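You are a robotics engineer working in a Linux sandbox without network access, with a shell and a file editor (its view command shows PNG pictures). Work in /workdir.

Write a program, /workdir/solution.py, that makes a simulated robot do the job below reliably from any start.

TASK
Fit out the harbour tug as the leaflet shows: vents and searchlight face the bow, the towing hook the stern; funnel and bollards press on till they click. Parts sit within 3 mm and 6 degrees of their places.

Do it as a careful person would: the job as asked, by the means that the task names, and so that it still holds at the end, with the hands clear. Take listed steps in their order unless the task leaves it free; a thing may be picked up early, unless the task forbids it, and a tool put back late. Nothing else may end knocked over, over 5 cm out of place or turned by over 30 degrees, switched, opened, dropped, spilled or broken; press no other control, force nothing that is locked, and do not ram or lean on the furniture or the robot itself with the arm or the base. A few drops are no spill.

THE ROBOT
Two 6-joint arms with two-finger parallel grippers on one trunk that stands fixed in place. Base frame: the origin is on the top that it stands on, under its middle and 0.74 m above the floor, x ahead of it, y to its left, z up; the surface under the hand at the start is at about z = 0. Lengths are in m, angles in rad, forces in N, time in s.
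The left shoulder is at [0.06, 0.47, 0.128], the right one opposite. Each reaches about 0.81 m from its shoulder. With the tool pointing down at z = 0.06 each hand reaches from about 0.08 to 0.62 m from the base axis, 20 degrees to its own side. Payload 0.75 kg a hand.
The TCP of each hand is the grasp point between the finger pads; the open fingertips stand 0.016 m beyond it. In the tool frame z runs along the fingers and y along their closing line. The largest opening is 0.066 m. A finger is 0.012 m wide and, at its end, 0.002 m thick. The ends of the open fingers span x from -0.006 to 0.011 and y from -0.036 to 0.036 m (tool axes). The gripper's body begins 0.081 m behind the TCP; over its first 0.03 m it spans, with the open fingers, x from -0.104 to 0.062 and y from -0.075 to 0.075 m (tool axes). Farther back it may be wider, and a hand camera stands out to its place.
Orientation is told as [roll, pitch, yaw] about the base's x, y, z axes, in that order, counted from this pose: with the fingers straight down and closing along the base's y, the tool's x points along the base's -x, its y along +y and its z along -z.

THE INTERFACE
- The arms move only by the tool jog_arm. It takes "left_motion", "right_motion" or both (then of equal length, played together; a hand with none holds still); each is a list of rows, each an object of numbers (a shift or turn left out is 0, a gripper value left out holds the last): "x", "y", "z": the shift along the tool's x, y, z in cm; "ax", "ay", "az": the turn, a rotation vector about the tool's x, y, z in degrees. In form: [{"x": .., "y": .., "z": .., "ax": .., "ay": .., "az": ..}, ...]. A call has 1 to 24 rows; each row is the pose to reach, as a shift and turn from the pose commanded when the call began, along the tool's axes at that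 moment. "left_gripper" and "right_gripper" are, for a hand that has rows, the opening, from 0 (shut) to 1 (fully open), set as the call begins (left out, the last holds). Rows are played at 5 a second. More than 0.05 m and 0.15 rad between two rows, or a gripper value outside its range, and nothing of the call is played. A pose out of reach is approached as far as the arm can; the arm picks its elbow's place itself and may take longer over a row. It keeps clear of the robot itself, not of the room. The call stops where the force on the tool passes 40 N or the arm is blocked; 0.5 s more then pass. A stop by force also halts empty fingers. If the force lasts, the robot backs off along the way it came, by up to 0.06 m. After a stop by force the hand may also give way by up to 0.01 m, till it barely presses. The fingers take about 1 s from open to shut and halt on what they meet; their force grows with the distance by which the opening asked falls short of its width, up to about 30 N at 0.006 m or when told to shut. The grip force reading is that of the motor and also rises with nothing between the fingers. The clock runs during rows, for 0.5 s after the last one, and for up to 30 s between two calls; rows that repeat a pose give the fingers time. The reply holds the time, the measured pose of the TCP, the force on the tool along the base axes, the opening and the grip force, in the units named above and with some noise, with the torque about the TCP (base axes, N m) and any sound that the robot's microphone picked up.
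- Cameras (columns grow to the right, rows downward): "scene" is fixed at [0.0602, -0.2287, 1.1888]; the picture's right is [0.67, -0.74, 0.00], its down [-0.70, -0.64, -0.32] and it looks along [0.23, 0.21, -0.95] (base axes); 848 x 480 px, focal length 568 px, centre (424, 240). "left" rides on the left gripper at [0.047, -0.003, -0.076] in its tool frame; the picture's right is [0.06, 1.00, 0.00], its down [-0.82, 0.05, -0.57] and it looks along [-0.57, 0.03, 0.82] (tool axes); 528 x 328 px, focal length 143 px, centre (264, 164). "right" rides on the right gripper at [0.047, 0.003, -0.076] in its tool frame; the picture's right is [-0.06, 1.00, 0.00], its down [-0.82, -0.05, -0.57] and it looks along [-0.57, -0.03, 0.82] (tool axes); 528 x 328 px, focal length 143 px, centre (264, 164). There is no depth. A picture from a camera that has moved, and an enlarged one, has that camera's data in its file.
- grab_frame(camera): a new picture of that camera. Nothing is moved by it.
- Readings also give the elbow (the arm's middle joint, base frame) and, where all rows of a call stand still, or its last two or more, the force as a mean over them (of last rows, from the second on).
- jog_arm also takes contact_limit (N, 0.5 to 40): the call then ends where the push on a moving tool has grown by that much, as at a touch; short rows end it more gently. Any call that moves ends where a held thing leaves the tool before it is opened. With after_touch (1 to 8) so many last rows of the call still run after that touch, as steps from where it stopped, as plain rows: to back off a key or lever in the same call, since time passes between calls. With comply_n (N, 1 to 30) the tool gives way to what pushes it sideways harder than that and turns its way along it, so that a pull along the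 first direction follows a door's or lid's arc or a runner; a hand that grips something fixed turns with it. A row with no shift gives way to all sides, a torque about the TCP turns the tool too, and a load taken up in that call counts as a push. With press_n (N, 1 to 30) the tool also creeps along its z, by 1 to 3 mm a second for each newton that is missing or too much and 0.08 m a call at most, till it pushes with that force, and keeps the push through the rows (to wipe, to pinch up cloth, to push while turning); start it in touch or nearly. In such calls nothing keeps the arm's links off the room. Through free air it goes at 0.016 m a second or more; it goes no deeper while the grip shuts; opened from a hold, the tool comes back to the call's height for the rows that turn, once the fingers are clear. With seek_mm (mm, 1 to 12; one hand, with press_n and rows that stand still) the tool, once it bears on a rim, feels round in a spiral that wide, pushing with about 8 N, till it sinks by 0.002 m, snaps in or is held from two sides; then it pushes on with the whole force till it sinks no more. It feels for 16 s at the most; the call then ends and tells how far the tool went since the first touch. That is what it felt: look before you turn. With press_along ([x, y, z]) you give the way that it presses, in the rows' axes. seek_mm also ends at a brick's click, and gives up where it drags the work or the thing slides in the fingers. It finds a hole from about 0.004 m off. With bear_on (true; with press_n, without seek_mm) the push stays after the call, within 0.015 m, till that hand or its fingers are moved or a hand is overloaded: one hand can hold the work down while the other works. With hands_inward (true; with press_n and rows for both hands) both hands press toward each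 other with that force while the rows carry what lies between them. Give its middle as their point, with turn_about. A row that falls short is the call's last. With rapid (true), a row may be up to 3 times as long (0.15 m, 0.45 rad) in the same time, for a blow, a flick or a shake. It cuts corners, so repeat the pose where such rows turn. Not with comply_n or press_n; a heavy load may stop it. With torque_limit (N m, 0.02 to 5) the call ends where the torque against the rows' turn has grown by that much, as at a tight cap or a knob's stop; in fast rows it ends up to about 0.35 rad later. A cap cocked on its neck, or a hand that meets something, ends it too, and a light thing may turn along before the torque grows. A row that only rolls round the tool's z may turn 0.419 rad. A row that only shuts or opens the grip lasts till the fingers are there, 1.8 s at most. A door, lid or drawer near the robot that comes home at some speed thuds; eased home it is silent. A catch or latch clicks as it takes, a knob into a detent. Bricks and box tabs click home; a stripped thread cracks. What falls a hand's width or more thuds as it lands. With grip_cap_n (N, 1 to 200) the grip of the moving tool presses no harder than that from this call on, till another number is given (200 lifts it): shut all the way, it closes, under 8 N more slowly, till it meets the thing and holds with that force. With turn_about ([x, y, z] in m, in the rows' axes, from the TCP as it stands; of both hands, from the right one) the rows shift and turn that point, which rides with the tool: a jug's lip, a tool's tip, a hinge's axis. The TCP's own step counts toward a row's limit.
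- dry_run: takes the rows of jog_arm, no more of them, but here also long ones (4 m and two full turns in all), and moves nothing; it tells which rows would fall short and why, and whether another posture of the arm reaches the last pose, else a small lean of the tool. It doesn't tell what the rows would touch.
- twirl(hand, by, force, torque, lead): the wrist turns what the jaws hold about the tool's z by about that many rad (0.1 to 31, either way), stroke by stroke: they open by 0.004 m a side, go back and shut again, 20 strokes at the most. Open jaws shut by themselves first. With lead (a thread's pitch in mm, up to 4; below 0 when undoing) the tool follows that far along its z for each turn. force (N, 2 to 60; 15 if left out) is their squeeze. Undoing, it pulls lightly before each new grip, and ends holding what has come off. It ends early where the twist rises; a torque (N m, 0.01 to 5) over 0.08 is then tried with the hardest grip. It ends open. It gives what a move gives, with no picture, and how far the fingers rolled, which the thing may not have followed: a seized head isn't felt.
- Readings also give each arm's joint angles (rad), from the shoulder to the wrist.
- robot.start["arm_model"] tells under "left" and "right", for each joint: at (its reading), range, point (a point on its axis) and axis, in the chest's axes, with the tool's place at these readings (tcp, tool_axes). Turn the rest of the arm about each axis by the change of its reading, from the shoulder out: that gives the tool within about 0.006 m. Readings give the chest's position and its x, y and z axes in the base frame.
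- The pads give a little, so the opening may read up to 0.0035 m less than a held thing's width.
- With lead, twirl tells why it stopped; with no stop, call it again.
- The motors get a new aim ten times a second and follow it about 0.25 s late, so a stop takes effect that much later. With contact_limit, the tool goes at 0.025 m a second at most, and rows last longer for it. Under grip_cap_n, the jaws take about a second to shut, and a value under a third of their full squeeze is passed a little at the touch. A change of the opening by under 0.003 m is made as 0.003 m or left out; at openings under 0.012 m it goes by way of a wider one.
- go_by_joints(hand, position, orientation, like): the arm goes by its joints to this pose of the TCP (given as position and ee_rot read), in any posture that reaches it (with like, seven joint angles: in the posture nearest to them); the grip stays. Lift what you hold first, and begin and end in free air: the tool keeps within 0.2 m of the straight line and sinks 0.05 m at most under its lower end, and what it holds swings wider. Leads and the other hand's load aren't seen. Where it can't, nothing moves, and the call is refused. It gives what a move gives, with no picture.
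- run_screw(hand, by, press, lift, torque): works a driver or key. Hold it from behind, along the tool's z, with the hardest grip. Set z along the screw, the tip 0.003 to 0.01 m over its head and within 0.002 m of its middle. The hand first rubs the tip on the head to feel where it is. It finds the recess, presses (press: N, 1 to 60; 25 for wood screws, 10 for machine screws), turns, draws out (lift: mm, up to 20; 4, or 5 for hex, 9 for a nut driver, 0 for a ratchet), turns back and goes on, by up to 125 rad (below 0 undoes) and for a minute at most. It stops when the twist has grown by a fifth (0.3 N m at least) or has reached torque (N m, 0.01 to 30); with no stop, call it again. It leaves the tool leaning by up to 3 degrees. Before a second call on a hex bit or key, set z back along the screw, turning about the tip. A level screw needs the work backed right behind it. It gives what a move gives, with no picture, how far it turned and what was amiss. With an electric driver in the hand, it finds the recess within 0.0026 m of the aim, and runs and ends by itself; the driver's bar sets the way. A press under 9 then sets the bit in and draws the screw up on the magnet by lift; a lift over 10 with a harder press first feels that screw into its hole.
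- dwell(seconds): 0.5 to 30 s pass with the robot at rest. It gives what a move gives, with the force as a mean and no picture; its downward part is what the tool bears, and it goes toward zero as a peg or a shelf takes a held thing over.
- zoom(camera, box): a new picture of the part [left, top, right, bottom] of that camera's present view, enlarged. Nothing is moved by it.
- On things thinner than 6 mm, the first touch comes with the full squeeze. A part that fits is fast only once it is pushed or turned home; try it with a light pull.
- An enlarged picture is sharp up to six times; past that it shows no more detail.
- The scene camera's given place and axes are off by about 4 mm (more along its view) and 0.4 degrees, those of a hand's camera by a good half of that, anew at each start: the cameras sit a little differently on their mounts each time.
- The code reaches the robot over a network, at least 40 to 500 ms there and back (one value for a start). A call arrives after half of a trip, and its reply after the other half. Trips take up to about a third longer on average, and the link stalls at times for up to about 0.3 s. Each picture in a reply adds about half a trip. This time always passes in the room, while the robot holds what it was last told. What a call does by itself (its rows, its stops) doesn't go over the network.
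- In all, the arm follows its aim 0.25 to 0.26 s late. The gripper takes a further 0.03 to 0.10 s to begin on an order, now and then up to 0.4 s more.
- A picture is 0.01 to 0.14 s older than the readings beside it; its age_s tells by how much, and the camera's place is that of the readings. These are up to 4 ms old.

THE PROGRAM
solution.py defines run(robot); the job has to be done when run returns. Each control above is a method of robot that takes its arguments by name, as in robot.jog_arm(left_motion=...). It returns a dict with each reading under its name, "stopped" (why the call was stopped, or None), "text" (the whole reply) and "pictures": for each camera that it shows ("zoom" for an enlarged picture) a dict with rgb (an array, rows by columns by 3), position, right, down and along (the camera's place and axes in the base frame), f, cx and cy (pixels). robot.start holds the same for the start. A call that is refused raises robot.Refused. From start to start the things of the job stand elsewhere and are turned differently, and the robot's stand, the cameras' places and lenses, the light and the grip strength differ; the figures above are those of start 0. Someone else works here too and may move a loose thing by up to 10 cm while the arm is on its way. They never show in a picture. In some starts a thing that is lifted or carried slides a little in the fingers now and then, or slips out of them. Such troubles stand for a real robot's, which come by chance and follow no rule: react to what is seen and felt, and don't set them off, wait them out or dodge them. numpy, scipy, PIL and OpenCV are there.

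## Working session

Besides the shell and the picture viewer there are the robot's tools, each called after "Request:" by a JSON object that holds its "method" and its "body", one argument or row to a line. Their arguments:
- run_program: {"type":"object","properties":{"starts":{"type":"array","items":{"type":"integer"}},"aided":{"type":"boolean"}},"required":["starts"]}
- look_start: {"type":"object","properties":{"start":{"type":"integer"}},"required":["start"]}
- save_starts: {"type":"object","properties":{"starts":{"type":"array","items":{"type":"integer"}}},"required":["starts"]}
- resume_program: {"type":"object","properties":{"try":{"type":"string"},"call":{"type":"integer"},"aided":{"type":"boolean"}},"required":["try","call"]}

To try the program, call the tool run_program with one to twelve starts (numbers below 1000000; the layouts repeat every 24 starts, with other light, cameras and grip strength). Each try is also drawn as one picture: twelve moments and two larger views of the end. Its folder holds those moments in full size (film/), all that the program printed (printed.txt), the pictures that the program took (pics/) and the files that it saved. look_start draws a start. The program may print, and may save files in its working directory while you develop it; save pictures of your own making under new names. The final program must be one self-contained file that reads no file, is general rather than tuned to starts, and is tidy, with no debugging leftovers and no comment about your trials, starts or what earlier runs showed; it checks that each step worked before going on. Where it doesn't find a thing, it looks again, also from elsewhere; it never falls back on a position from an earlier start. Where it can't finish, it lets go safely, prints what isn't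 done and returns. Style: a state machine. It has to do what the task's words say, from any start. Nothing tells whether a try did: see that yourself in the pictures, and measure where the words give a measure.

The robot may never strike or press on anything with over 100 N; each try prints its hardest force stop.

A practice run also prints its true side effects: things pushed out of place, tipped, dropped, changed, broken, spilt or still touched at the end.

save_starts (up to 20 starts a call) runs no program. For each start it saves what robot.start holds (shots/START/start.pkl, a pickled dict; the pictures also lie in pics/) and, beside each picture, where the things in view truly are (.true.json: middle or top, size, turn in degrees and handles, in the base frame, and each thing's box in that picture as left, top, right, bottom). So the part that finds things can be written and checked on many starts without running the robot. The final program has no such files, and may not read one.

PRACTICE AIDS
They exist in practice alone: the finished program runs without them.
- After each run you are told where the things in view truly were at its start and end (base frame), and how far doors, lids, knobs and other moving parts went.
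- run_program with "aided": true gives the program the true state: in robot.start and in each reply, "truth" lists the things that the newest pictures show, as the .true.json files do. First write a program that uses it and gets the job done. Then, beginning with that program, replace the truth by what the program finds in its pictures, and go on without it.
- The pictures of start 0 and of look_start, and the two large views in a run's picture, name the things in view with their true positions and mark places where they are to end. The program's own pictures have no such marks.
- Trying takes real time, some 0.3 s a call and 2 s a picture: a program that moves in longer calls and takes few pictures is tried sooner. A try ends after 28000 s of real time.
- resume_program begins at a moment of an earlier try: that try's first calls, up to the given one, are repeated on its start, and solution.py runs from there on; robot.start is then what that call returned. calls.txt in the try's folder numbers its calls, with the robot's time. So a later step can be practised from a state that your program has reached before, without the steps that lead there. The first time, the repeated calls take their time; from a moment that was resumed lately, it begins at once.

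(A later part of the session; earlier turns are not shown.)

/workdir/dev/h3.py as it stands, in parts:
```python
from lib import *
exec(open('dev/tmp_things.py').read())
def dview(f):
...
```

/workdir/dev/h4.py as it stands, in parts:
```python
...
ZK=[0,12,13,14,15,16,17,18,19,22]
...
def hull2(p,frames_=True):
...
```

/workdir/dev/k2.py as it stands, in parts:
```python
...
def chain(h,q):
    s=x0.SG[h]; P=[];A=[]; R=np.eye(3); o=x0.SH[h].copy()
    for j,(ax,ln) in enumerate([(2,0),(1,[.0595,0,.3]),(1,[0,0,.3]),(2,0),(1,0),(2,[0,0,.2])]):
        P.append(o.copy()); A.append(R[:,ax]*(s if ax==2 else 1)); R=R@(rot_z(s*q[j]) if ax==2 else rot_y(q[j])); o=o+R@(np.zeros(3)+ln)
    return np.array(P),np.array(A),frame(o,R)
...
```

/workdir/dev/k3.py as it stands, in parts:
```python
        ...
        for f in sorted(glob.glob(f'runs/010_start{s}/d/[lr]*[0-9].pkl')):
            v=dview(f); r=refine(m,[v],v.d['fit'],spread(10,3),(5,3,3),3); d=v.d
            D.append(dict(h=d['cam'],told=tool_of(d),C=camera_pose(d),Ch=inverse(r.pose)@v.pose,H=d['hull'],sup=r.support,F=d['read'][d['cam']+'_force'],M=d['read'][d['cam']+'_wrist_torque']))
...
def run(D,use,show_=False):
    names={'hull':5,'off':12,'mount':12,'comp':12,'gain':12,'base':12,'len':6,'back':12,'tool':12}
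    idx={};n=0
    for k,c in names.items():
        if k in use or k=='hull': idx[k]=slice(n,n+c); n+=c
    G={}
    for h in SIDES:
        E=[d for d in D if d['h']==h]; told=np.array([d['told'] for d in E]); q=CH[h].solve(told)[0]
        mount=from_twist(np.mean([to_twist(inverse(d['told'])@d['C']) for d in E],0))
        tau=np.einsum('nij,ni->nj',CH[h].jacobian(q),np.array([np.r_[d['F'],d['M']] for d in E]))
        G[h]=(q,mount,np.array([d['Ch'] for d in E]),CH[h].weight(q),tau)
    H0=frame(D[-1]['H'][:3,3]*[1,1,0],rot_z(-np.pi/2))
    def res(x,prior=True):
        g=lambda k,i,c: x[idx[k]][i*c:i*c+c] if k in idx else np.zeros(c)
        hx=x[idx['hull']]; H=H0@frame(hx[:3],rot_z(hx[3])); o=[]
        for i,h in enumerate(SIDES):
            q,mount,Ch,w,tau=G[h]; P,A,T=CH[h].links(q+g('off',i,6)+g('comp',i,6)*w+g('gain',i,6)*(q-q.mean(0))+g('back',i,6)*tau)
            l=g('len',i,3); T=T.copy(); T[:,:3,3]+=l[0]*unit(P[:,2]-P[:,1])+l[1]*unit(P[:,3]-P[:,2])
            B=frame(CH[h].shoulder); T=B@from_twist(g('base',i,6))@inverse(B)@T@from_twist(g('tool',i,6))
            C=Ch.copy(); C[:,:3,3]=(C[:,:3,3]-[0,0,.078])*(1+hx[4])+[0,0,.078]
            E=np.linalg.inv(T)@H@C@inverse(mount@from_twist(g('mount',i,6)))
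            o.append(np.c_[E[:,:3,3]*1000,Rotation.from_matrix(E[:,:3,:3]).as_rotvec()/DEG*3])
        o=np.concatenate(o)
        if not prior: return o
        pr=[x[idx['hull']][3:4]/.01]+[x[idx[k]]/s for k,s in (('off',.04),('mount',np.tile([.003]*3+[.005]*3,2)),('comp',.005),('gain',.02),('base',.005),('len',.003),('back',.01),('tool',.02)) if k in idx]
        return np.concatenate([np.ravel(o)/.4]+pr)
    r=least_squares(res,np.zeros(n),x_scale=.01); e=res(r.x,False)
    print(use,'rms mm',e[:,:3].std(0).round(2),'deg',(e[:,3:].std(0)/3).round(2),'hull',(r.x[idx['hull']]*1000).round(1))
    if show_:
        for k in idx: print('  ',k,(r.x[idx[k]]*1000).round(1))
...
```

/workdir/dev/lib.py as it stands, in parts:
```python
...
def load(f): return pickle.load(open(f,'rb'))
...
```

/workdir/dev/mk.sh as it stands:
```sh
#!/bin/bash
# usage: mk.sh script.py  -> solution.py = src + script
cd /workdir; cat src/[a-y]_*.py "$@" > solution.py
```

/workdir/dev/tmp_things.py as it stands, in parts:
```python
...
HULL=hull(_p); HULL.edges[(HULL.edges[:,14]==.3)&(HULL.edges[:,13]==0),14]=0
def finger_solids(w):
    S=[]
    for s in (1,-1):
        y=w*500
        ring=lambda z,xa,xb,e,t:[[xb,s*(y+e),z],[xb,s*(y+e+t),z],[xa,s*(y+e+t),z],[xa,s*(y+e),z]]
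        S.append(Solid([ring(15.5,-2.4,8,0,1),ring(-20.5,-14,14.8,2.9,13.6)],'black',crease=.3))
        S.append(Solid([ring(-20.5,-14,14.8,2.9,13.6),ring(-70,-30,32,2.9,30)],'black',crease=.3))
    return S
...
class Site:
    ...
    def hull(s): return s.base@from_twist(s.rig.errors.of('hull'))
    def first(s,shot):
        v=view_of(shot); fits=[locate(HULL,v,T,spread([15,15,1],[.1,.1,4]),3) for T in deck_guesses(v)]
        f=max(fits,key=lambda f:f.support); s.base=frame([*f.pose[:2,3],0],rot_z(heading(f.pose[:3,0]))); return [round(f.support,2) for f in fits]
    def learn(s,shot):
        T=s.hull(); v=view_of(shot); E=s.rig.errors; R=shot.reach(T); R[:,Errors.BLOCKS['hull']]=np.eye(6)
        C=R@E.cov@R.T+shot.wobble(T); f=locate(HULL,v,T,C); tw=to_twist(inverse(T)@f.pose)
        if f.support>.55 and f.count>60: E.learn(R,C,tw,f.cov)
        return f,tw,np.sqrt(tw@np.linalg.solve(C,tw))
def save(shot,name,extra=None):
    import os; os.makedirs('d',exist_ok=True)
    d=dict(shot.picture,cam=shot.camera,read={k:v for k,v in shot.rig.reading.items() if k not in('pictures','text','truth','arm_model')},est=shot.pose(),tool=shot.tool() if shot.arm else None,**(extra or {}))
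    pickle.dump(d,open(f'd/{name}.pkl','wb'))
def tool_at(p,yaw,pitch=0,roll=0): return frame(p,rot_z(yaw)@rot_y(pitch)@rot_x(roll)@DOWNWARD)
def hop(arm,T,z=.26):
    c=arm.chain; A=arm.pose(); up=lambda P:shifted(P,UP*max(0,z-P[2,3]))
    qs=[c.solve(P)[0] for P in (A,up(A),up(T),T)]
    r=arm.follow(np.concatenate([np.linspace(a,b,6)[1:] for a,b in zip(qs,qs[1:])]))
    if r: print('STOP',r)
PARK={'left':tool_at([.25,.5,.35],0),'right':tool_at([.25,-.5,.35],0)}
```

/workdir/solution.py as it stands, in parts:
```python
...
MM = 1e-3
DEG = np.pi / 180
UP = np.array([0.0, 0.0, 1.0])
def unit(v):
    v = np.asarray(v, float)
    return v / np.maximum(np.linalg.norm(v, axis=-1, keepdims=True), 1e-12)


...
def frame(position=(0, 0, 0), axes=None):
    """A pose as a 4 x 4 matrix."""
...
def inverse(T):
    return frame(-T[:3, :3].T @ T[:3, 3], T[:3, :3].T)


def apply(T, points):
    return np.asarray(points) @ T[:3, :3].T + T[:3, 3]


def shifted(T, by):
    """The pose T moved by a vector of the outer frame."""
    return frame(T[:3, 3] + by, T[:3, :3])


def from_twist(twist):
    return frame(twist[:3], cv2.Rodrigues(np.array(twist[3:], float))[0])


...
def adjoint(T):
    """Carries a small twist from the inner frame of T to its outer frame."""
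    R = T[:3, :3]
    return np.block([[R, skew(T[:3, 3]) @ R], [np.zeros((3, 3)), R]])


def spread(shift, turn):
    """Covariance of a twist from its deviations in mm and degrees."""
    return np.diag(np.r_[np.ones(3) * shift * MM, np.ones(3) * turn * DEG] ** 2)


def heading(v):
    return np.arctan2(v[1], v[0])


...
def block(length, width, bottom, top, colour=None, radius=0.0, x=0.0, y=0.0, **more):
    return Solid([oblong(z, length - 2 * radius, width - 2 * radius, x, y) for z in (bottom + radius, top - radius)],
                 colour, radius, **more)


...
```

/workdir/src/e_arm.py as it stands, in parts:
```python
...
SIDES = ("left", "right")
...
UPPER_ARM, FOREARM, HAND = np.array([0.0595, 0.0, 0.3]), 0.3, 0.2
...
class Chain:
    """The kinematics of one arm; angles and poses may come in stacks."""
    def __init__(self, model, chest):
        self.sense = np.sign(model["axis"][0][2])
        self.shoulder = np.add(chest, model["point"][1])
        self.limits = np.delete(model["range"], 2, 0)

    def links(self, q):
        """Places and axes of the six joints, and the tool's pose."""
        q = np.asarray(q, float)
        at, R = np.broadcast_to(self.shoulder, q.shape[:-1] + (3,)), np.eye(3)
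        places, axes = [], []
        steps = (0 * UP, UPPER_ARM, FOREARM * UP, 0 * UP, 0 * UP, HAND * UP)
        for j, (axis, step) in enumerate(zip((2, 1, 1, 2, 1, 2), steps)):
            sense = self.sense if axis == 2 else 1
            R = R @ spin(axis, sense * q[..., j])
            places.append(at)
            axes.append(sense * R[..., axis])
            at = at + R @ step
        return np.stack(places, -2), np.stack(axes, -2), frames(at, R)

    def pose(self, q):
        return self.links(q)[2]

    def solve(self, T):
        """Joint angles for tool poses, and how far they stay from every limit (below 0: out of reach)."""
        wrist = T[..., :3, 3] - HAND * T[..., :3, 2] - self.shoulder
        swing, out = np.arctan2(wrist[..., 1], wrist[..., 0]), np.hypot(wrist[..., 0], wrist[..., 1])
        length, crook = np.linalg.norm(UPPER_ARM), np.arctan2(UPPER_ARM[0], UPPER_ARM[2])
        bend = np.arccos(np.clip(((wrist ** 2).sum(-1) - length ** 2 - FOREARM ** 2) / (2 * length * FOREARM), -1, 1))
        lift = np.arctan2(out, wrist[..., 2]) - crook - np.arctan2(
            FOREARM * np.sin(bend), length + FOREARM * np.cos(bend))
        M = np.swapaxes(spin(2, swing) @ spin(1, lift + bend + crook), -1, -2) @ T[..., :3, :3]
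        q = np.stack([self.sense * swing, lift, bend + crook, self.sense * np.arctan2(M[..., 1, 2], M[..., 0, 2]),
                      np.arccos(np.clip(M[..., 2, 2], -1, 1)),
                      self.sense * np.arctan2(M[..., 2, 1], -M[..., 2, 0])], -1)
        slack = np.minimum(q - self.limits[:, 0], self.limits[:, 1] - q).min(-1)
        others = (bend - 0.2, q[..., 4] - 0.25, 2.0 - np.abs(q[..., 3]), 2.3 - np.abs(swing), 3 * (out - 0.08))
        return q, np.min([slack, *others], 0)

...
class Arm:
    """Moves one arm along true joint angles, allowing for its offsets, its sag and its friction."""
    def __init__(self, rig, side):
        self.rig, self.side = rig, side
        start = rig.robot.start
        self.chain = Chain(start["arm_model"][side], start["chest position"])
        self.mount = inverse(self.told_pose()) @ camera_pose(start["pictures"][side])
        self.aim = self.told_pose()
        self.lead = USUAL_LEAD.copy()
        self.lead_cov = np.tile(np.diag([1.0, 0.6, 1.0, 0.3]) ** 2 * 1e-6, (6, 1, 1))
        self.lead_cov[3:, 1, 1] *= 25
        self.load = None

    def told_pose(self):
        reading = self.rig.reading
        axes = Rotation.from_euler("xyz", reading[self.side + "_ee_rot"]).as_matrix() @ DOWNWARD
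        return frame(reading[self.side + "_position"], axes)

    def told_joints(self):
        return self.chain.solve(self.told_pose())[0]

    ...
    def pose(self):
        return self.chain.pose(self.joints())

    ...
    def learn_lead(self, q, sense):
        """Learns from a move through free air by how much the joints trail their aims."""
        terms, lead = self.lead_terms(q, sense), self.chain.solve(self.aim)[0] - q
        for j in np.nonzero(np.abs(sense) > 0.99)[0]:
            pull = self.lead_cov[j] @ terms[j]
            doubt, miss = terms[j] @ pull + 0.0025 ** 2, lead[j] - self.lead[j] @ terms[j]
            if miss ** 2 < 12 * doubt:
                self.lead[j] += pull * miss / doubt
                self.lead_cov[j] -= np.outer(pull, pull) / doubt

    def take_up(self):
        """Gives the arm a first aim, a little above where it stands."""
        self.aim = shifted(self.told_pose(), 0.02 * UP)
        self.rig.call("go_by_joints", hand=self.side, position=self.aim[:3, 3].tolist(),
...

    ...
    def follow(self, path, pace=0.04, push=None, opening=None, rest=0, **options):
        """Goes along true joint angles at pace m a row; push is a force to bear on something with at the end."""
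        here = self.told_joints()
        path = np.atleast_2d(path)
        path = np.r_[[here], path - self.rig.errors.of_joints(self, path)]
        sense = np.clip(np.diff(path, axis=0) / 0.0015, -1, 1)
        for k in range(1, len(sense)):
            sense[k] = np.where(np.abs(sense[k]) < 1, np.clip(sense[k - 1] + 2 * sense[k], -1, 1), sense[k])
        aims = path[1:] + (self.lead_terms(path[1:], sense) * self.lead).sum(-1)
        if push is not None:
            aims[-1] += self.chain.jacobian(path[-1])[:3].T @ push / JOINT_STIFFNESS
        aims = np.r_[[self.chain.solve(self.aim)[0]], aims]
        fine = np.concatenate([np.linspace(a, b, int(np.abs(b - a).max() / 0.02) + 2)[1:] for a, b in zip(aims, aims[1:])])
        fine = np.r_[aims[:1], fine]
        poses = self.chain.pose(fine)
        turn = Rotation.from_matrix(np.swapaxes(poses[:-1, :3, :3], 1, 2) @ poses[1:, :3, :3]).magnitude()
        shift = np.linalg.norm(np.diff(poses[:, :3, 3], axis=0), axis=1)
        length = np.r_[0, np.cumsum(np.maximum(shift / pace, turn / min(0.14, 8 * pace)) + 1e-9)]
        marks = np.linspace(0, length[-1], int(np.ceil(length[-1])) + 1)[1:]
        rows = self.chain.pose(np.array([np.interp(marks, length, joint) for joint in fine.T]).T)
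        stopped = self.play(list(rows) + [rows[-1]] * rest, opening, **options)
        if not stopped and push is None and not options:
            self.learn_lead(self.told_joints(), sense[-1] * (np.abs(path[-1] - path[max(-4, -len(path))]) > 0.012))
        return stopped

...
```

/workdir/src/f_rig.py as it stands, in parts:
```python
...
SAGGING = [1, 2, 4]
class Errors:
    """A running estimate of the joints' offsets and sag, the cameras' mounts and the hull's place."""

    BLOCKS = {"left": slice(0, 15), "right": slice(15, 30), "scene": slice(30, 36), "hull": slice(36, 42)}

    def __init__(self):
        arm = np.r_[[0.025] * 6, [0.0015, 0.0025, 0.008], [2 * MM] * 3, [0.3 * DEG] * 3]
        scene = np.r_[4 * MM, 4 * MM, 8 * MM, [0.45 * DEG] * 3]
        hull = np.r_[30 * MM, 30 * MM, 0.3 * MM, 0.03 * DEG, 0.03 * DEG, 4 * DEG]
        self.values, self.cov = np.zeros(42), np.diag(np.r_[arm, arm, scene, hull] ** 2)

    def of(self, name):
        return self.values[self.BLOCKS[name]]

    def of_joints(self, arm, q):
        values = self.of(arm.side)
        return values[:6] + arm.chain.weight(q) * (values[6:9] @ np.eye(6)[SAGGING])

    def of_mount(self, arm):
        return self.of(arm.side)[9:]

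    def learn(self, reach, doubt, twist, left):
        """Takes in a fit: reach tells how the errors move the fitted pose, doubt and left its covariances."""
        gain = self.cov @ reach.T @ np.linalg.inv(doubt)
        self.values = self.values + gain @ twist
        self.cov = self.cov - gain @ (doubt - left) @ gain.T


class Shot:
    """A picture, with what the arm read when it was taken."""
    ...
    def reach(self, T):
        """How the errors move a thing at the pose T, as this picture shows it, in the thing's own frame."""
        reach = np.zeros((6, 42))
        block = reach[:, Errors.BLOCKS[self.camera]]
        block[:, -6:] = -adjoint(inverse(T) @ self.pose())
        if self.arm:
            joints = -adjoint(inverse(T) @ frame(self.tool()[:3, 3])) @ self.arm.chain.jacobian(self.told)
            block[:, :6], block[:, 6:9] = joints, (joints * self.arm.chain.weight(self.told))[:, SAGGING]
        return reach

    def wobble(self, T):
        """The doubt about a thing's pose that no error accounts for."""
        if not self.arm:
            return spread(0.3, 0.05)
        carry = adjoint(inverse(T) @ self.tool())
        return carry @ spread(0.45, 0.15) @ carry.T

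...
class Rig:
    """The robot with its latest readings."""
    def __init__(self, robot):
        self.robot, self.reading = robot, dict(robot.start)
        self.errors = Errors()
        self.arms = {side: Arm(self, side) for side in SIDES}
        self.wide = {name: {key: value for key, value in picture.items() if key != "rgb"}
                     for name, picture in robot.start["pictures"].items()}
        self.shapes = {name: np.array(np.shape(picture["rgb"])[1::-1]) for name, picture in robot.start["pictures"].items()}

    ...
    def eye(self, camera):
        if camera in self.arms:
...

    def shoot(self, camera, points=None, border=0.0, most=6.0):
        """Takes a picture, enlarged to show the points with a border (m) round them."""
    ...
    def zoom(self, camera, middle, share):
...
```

```bash
cd /workdir && rm /tmp/k3.pkl && sed -i "s/r=refine(m,\[v\],v.d\['fit'\],spread(10,3),(5,3,3),3)/r=refine(m,[v],v.d['hull'],spread(10,3),(8,5,3,3),3)/; s/r=least_squares(res,np.zeros(n),x_scale=.01)/r=least_squares(res,np.zeros(n),x_scale=.01,loss='soft_l1',f_scale=2)/" dev/k3.py && python3 dev/k3.py
```

```text
1
['off', 'mount'] rms mm [0.4  0.49 0.58] deg [0.14 0.15 0.11] hull [  1.   -1.2   2.  -13.1  -5.4]
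['off', 'mount', 'comp'] rms mm [0.39 0.49 0.58] deg [0.14 0.15 0.11] hull [  1.   -1.2   1.9 -13.1  -5. ]
   hull [  1.   -1.2   1.9 -13.1  -5. ]
   off [ 20.3  -1.    6.  -25.7 -24.2  46.8 -22.3 -14.2  17.2  47.2  14.    1.8]
   mount [ 2.6 -2.5 -2.7 -3.3  2.2  0.4  3.6  1.1  1.7  3.9  0.2 -0.3]
   comp [ 0.   0.1 -1.6 -1.6  3.9  0.5 -0.  -0.3 -1.2  3.6  0.9  0.2]
['off', 'mount', 'comp', 'gain'] rms mm [0.39 0.47 0.56] deg [0.13 0.14 0.1 ] hull [ -0.4  -1.2   2.2 -11.9  -8.8]
['off', 'mount', 'comp', 'base'] rms mm [0.31 0.35 0.51] deg [0.12 0.13 0.11] hull [-0.5 -0.4  1.  -5.4 -3.5]
['off', 'mount', 'comp', 'len'] rms mm [0.37 0.46 0.55] deg [0.14 0.15 0.11] hull [  1.9  -1.6   0.3 -14.2  -4.9]
['off', 'mount', 'comp', 'back'] rms mm [0.38 0.47 0.55] deg [0.14 0.14 0.1 ] hull [  1.   -1.2   1.7 -12.9  -4. ]
5
['off', 'mount'] rms mm [0.28 0.46 0.55] deg [0.16 0.15 0.1 ] hull [-0.7  1.   0.8  5.6 -4.3]
['off', 'mount', 'comp'] rms mm [0.27 0.45 0.55] deg [0.16 0.15 0.1 ] hull [-0.9  0.8  0.9  5.9 -3.5]
   hull [-0.9  0.8  0.9  5.9 -3.5]
   off [-21.4  -8.1  14.1  42.2   5.   22.3   1.7   2.3   5.2   1.8 -10.5  -9.2]
   mount [-0.3 -3.3 -0.2 -4.  -1.2 -1.2  0.4  0.2  4.9 -0.9  0.3  0.1]
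   comp [ 0.   0.3 -2.  -1.3  1.5  0.1  0.   0.2 -1.5 -2.4  2.5  0.5]
['off', 'mount', 'comp', 'gain'] rms mm [0.27 0.42 0.56] deg [0.15 0.15 0.1 ] hull [-0.8  0.7  0.8  6.1 -5.6]
['off', 'mount', 'comp', 'base'] rms mm [0.24 0.29 0.41] deg [0.14 0.15 0.08] hull [-0.4 -0.2  0.6  1.5 -2.3]
['off', 'mount', 'comp', 'len'] rms mm [0.26 0.42 0.54] deg [0.16 0.15 0.1 ] hull [-1.2  0.4 -0.3  6.3 -4. ]
['off', 'mount', 'comp', 'back'] rms mm [0.28 0.41 0.54] deg [0.16 0.13 0.09] hull [-1.   0.7  0.5  6.4 -3. ]
6
['off', 'mount'] rms mm [0.36 0.36 0.46] deg [0.12 0.16 0.1 ] hull [-0.4 -0.8  2.3  1.1 -6.6]
['off', 'mount', 'comp'] rms mm [0.34 0.32 0.44] deg [0.12 0.15 0.1 ] hull [-0.5 -1.5  2.8  1.1 -5.5]
   hull [-0.5 -1.5  2.8  1.1 -5.5]
   off [-12.7 -16.7  17.3  46.    0.2  -1.6  -4.9  -8.9  10.   14.2   6.3 -94. ]
   mount [-0.6 -0.5 -2.5  1.6  1.   0.9  0.5 -1.3  1.2  1.   3.5  1.1]
   comp [-0.   0.6 -3.2  1.3  1.4 -0.6 -0.   0.7 -1.6 -5.  -0.6  0.2]
['off', 'mount', 'comp', 'gain'] rms mm [0.32 0.29 0.44] deg [0.12 0.15 0.09] hull [ -0.1  -1.4   2.9   0.8 -11. ]
['off', 'mount', 'comp', 'base'] rms mm [0.29 0.23 0.36] deg [0.1  0.13 0.08] hull [-0.2 -0.2  1.5 -1.2 -3.7]
['off', 'mount', 'comp', 'len'] rms mm [0.31 0.24 0.4 ] deg [0.12 0.15 0.09] hull [ 0.1 -1.9  0.5  0.1 -5.6]
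['off', 'mount', 'comp', 'back'] rms mm [0.29 0.28 0.39] deg [0.11 0.16 0.09] hull [-0.5 -1.4  2.5  1.2 -5. ]
8
['off', 'mount'] rms mm [0.77 0.31 0.4 ] deg [0.11 0.12 0.08] hull [-0.1  1.  -0.1  9.4  0.4]
['off', 'mount', 'comp'] rms mm [0.73 0.29 0.36] deg [0.11 0.12 0.07] hull [0.  1.2 0.2 9.  0.9]
   hull [0.  1.2 0.2 9.  0.9]
   off [ 10.8   9.1  -0.1 -57.6  42.5  37.2   5.7  -2.   26.3   9.6 -14.9   2.4]
   mount [ 2.1 -3.1 -2.2 -1.2 -3.4 -3.7  2.6  0.8 -1.3 -4.9 -1.3 -1.3]
   comp [ 0.  -0.5 -1.8 -2.2  0.1  0.3 -0.   0.2 -4.9 -5.8  1.9  0.1]
['off', 'mount', 'comp', 'gain'] rms mm [0.68 0.28 0.33] deg [0.11 0.12 0.07] hull [-0.3  1.7  0.2  9.7  4.1]
['off', 'mount', 'comp', 'base'] rms mm [0.69 0.26 0.28] deg [0.1  0.12 0.08] hull [ 0.8  0.6  1.   5.2 -0.2]
['off', 'mount', 'comp', 'len'] rms mm [0.72 0.29 0.34] deg [0.11 0.12 0.08] hull [-0.7  1.8  0.7 10.   2.1]
['off', 'mount', 'comp', 'back'] rms mm [0.72 0.29 0.31] deg [0.11 0.12 0.07] hull [0.2 1.3 0.  8.9 2.2]
```

```bash
cd /workdir && python3 - <<'E'
s=open('src/e_arm.py').read()
s=s.replace('''        self.shoulder = np.add(chest, model["point"][1])
        self.limits = np.delete(model["range"], 2, 0)
''','''        self.base = frame(np.add(chest, model["point"][1]))
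        self.limits = np.delete(model["range"], 2, 0) + [0.1, -0.1]
''')
s=s.replace('''at, R = np.broadcast_to(self.shoulder, q.shape[:-1] + (3,)), np.eye(3)''','''at, R = np.broadcast_to(self.base[:3, 3], q.shape[:-1] + (3,)), self.base[:3, :3]''')
s=s.replace('''        wrist = T[..., :3, 3] - HAND * T[..., :3, 2] - self.shoulder
''','''        T = inverse(self.base) @ T
        wrist = T[..., :3, 3] - HAND * T[..., :3, 2]
''')
s=s.replace("others = (bend - 0.2,","others = (bend - 0.3,")
s=s.replace('''        self.chain = Chain(start["arm_model"][side], start["chest position"])
''','''        self.motors, self.chain = (Chain(start["arm_model"][side], start["chest position"]) for _ in range(2))
''')
s=s.replace("return self.chain.solve(self.told_pose())[0]","return self.motors.solve(self.told_pose())[0]")
s=s.replace("self.chain.solve(self.aim)","self.motors.solve(self.aim)").replace("poses = self.chain.pose(fine)","poses = self.motors.pose(fine)").replace("rows = self.chain.pose(np","rows = self.motors.pose(np")
open('src/e_arm.py','w').write(s)
s=open('src/f_rig.py').read()
s=s.replace('''    BLOCKS = {"left": slice(0, 15), "right": slice(15, 30), "scene": slice(30, 36), "hull": slice(36, 42)}

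    def __init__(self):
        arm = np.r_[[0.025] * 6, [0.0015, 0.0025, 0.008], [2 * MM] * 3, [0.3 * DEG] * 3]
''','''    BLOCKS = {"left": slice(0, 21), "right": slice(21, 42), "scene": slice(42, 48), "hull": slice(48, 54)}

    def __init__(self, arms):
        self.arms = arms
        joints = [0.02, 0.012, 0.015, 0.04, 0.025, 0.045]
        arm = np.r_[joints, 0.001, 0.002, 0.004, 3 * MM, 3 * MM, 2 * MM, 0.003, 0.003, 0.001, [2.3 * MM] * 3, [0.2 * DEG] * 3]
''').replace("np.zeros(42), np.diag","np.zeros(54), np.diag").replace("return self.of(arm.side)[9:]","return self.of(arm.side)[15:]").replace("np.zeros((6, 42))","np.zeros((6, len(self.rig.errors.values)))")
s=s.replace('''        self.cov = self.cov - gain @ (doubt - left) @ gain.T
''','''        self.cov = self.cov - gain @ (doubt - left) @ gain.T
        for side, arm in self.arms.items():
            arm.chain.base = arm.motors.base @ from_twist(self.of(side)[9:15])
''')
s=s.replace('''[:, SAGGING]
''','''[:, SAGGING]
            block[:, 9:15] = -adjoint(inverse(T) @ self.arm.chain.base)
''')
s=s.replace('''        self.errors = Errors()
        self.arms = {side: Arm(self, side) for side in SIDES}
''','''        self.arms = {side: Arm(self, side) for side in SIDES}
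        self.errors = Errors(self.arms)
''').replace("spread(0.45, 0.15)","spread(0.35, 0.12)")
open('src/f_rig.py','w').write(s)
s=open('dev/tmp_things.py').read()
s=s.replace("def finger_solids","""exec(open('/workdir/dev/h4.py').read().split("ST=")[1].split("x_,")[0].join(["ST=",""])); ZK=[0,12,13,14,15,16,17,18,19,22]
exec('def hull2'+open('/workdir/dev/h4.py').read().split('def hull2')[1].split('if __name')[0])
HULL=hull2(pickle.load(open('/workdir/dev/h4.pkl','rb'))[0])
def finger_solids""")
s=s.replace("def hop(arm,T,z=.26):\n    c=arm.chain; A=arm.pose(); up=lambda P:shifted(P,UP*max(0,z-P[2,3]))","def hop(arm,T,z=.24):\n    c=arm.chain; A=arm.pose()\n    def up(P):\n        for h in np.arange(z,0,-.02):\n            Q=shifted(P,UP*max(0,h-P[2,3]))\n            if c.solve(Q)[1]>0: return Q\n        return P")
s+='''
def begin(robot,n=4):
    np.set_printoptions(precision=1,suppress=True,linewidth=170)
    rig=Rig(robot); site=Site(rig); site.first(Shot(rig,'scene',robot.start['pictures']['scene'])); site.learn(Shot(rig,'scene',robot.start['pictures']['scene']))
    for h,a in rig.arms.items(): a.take_up()
    for h,a in rig.arms.items(): hop(a,PARK[h],.25)
    site.learn(rig.shoot('scene',apply(site.hull(),[HULL.low,HULL.high]),.03))
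    for h,a in rig.arms.items():
        sg=-1 if h=='left' else 1
        for k in range(n):
            tgt=apply(site.hull(),[sg*(.15,.1,.05,.12)[k%4],0,.078]); az=heading(tgt-a.chain.base[:3,3])
            T=tool_at([0,0,0],az+(0,2.2,.6,-1.8)[k%4]*sg,(.0,.3,-.3,.2)[k%4])
            T[:3,3]=tgt-T[:3,:3]@(np.array([.046,0,-.075])+unit([-.25,0,.97])*(.22,.19,.21,.18)[k%4])
            if a.chain.solve(T)[1]<0: print('skip',k); continue
            hop(a,T,.2); site.learn(rig.zoom(h,np.array([264,93]),.57))
        hop(a,PARK[h],.25)
    return rig,site
'''
open('dev/tmp_things.py','w').write(s)
E
cat > dev/rB.py <<'E'
def run(robot):
    rig,site=begin(robot); H=site.hull(); hx,hy=H[:2,3]
    def shot(h,name,p,yaw,pitch,z=.25):
        a=rig.arms[h]; T=tool_at(p,yaw,pitch)
        if a.chain.solve(T)[1]<0: print('skip',name); return
        hop(a,T,z); s=rig.shoot(h); save(s,name,dict(hull=site.hull())); save(rig.zoom(h,np.array([264,110]),.6),name+'z',dict(hull=site.hull()))
    shot('left','stern0',[hx,hy+.34,.10],-np.pi/2,-.55)
    shot('left','stern1',[hx+.12,hy+.31,.10],-np.pi/2-.4,-.55)
    shot('left','side0',[hx-.17,hy+.17,.11],-.3,-.55)
    shot('left','leaf0',[.45,.40,.17],-1.2,-.8)
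    shot('left','pole0',[.2,.22,.17],-2.3,-.6)
    shot('left','pole1',[.05,.22,.2],-1.75,-.8)
    shot('left','base0',[.3,.2,.17],2.2,-.2)
    hop(rig.arms['left'],PARK['left'])
    shot('right','bow0',[hx,hy-.35,.16],np.pi/2,-.45)
    shot('right','side1',[hx-.18,hy-.1,.11],.3,-.55)
    shot('right','leaf1',[.5,-.4,.17],1.3,-.8)
    shot('right','leaf2',[.35,-.1,.22],.3,-.8)
    shot('right','arm0',[.3,-.1,.25],1.7,-.9)
    hop(rig.arms['right'],PARK['right'])
    save(rig.shoot('scene'),'scene',dict(hull=site.hull()))
    print(site.hull()[:3,3]*1000,heading(site.hull()[:3,0])/DEG)
E
dev/mk.sh dev/tmp_things.py dev/rB.py; python3 -c "exec(open('solution.py').read()); print(HULL.size)"
```

```text
[0.3450957  0.08587181 0.00818796]
```

Request:
{"method": "run_program", "body": {
  "starts": [5],
  "aided": true
}}

```text
start 5: the program ran to its end; ended at 106 s after 59 calls; force stops 0; side effects: none; picture: runs/011_start5/film.png
truly, at the start (base frame, m): ballast weight middle [0.157, -0.073, 0.011], turned -103.0 degrees; drive motor middle [0.35, 0.221, 0.014], turned 114.0 degrees; battery pack middle [0.208, 0.014, 0.013], turned -19.0 degrees; radio receiver middle [0.223, -0.073, 0.011], turned 62.0 degrees; engine casing middle [0.445, 0.07, 0.023], turned -19.0 degrees; cowl vent middle [0.293, 0.262, 0.021], turned -63.0 degrees; cowl vent middle [0.046, 0.12, 0.021], turned -10.0 degrees; deckhouse middle [0.078, -0.279, 0.025], turned 69.0 degrees; wheelhouse middle [0.303, -0.481, 0.02], turned 23.0 degrees; wheelhouse roof middle [0.434, -0.249, 0.01], turned 34.0 degrees; tug searchlight middle [0.091, -0.047, 0.013], turned 166.0 degrees; mast middle [0.268, -0.317, 0.065], turned -152.0 degrees; anchor winch middle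 [0.241, -0.254, 0.015], turned -22.0 degrees; towing post middle [0.221, -0.125, 0.014], turned -34.0 degrees; lifeboat middle [0.088, 0.187, 0.013], turned -151.0 degrees; funnel middle [0.193, 0.171, 0.016], turned 10.0 degrees
truly, at the end (base frame, m): ballast weight middle [0.157, -0.073, 0.011], turned -103.0 degrees; drive motor middle [0.35, 0.221, 0.014], turned 114.0 degrees; battery pack middle [0.208, 0.014, 0.013], turned -19.0 degrees; radio receiver middle [0.223, -0.073, 0.011], turned 62.0 degrees; engine casing middle [0.445, 0.07, 0.023], turned -19.0 degrees; cowl vent middle [0.293, 0.262, 0.021], turned -63.0 degrees; cowl vent middle [0.046, 0.12, 0.021], turned -10.0 degrees; deckhouse middle [0.078, -0.279, 0.025], turned 69.0 degrees; wheelhouse middle [0.303, -0.481, 0.02], turned 23.0 degrees; wheelhouse roof middle [0.434, -0.249, 0.01], turned 34.0 degrees; tug searchlight middle [0.091, -0.047, 0.013], turned 166.0 degrees; mast middle [0.268, -0.317, 0.065], turned -152.0 degrees; anchor winch middle [0.241, -0.254, 0.015], turned -22.0 degrees; towing post middle [0.221, -0.125, 0.014], turned -34.0 degrees; lifeboat middle [0.088, 0.187, 0.013], turned -151.0 degrees; funnel middle [0.193, 0.171, 0.016], turned 10.0 degrees
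skip base0
[321.  -43.4  -0. ] -90.02340812602148
```

```bash
cd /workdir; ls; ls src dev; wc -l src/*.py dev/*.py
```

```text
dev
m1.png
pics
runs
shots
solution.py
src
start0
t1.png
t2.png
t3.png
t_leaf.png
t_mos.png
dev:
T7.pkl
base0.py
bundle.py
f0.py
h0.py
h1.pkl
h1.py
h2.pkl
h2.py
h3.py
h4.pkl
h4.py
h5.py
hullp.py
k0.py
k1.py
k2.py
k3.py
lib.py
mk.sh
mos.py
mos7.pkl
p1.py
partsp.py
pp.pkl
rA.py
rB.py
rail.npy
sheet.py
tmp_things.py
x0.py

src:
a_geom.py
b_shape.py
c_view.py
e_arm.py
f_rig.py
  110 src/a_geom.py
  174 src/b_shape.py
  197 src/c_view.py
  191 src/e_arm.py
  121 src/f_rig.py
   10 dev/base0.py
   36 dev/bundle.py
   32 dev/f0.py
   25 dev/h0.py
   10 dev/h1.py
   14 dev/h2.py
   20 dev/h3.py
   33 dev/h4.py
   23 dev/h5.py
   48 dev/hullp.py
   16 dev/k0.py
   44 dev/k1.py
   17 dev/k2.py
   47 dev/k3.py
   16 dev/lib.py
   17 dev/mos.py
   16 dev/p1.py
   66 dev/partsp.py
   35 dev/rA.py
   22 dev/rB.py
   16 dev/sheet.py
   74 dev/tmp_things.py
   53 dev/x0.py
 1483 total
```

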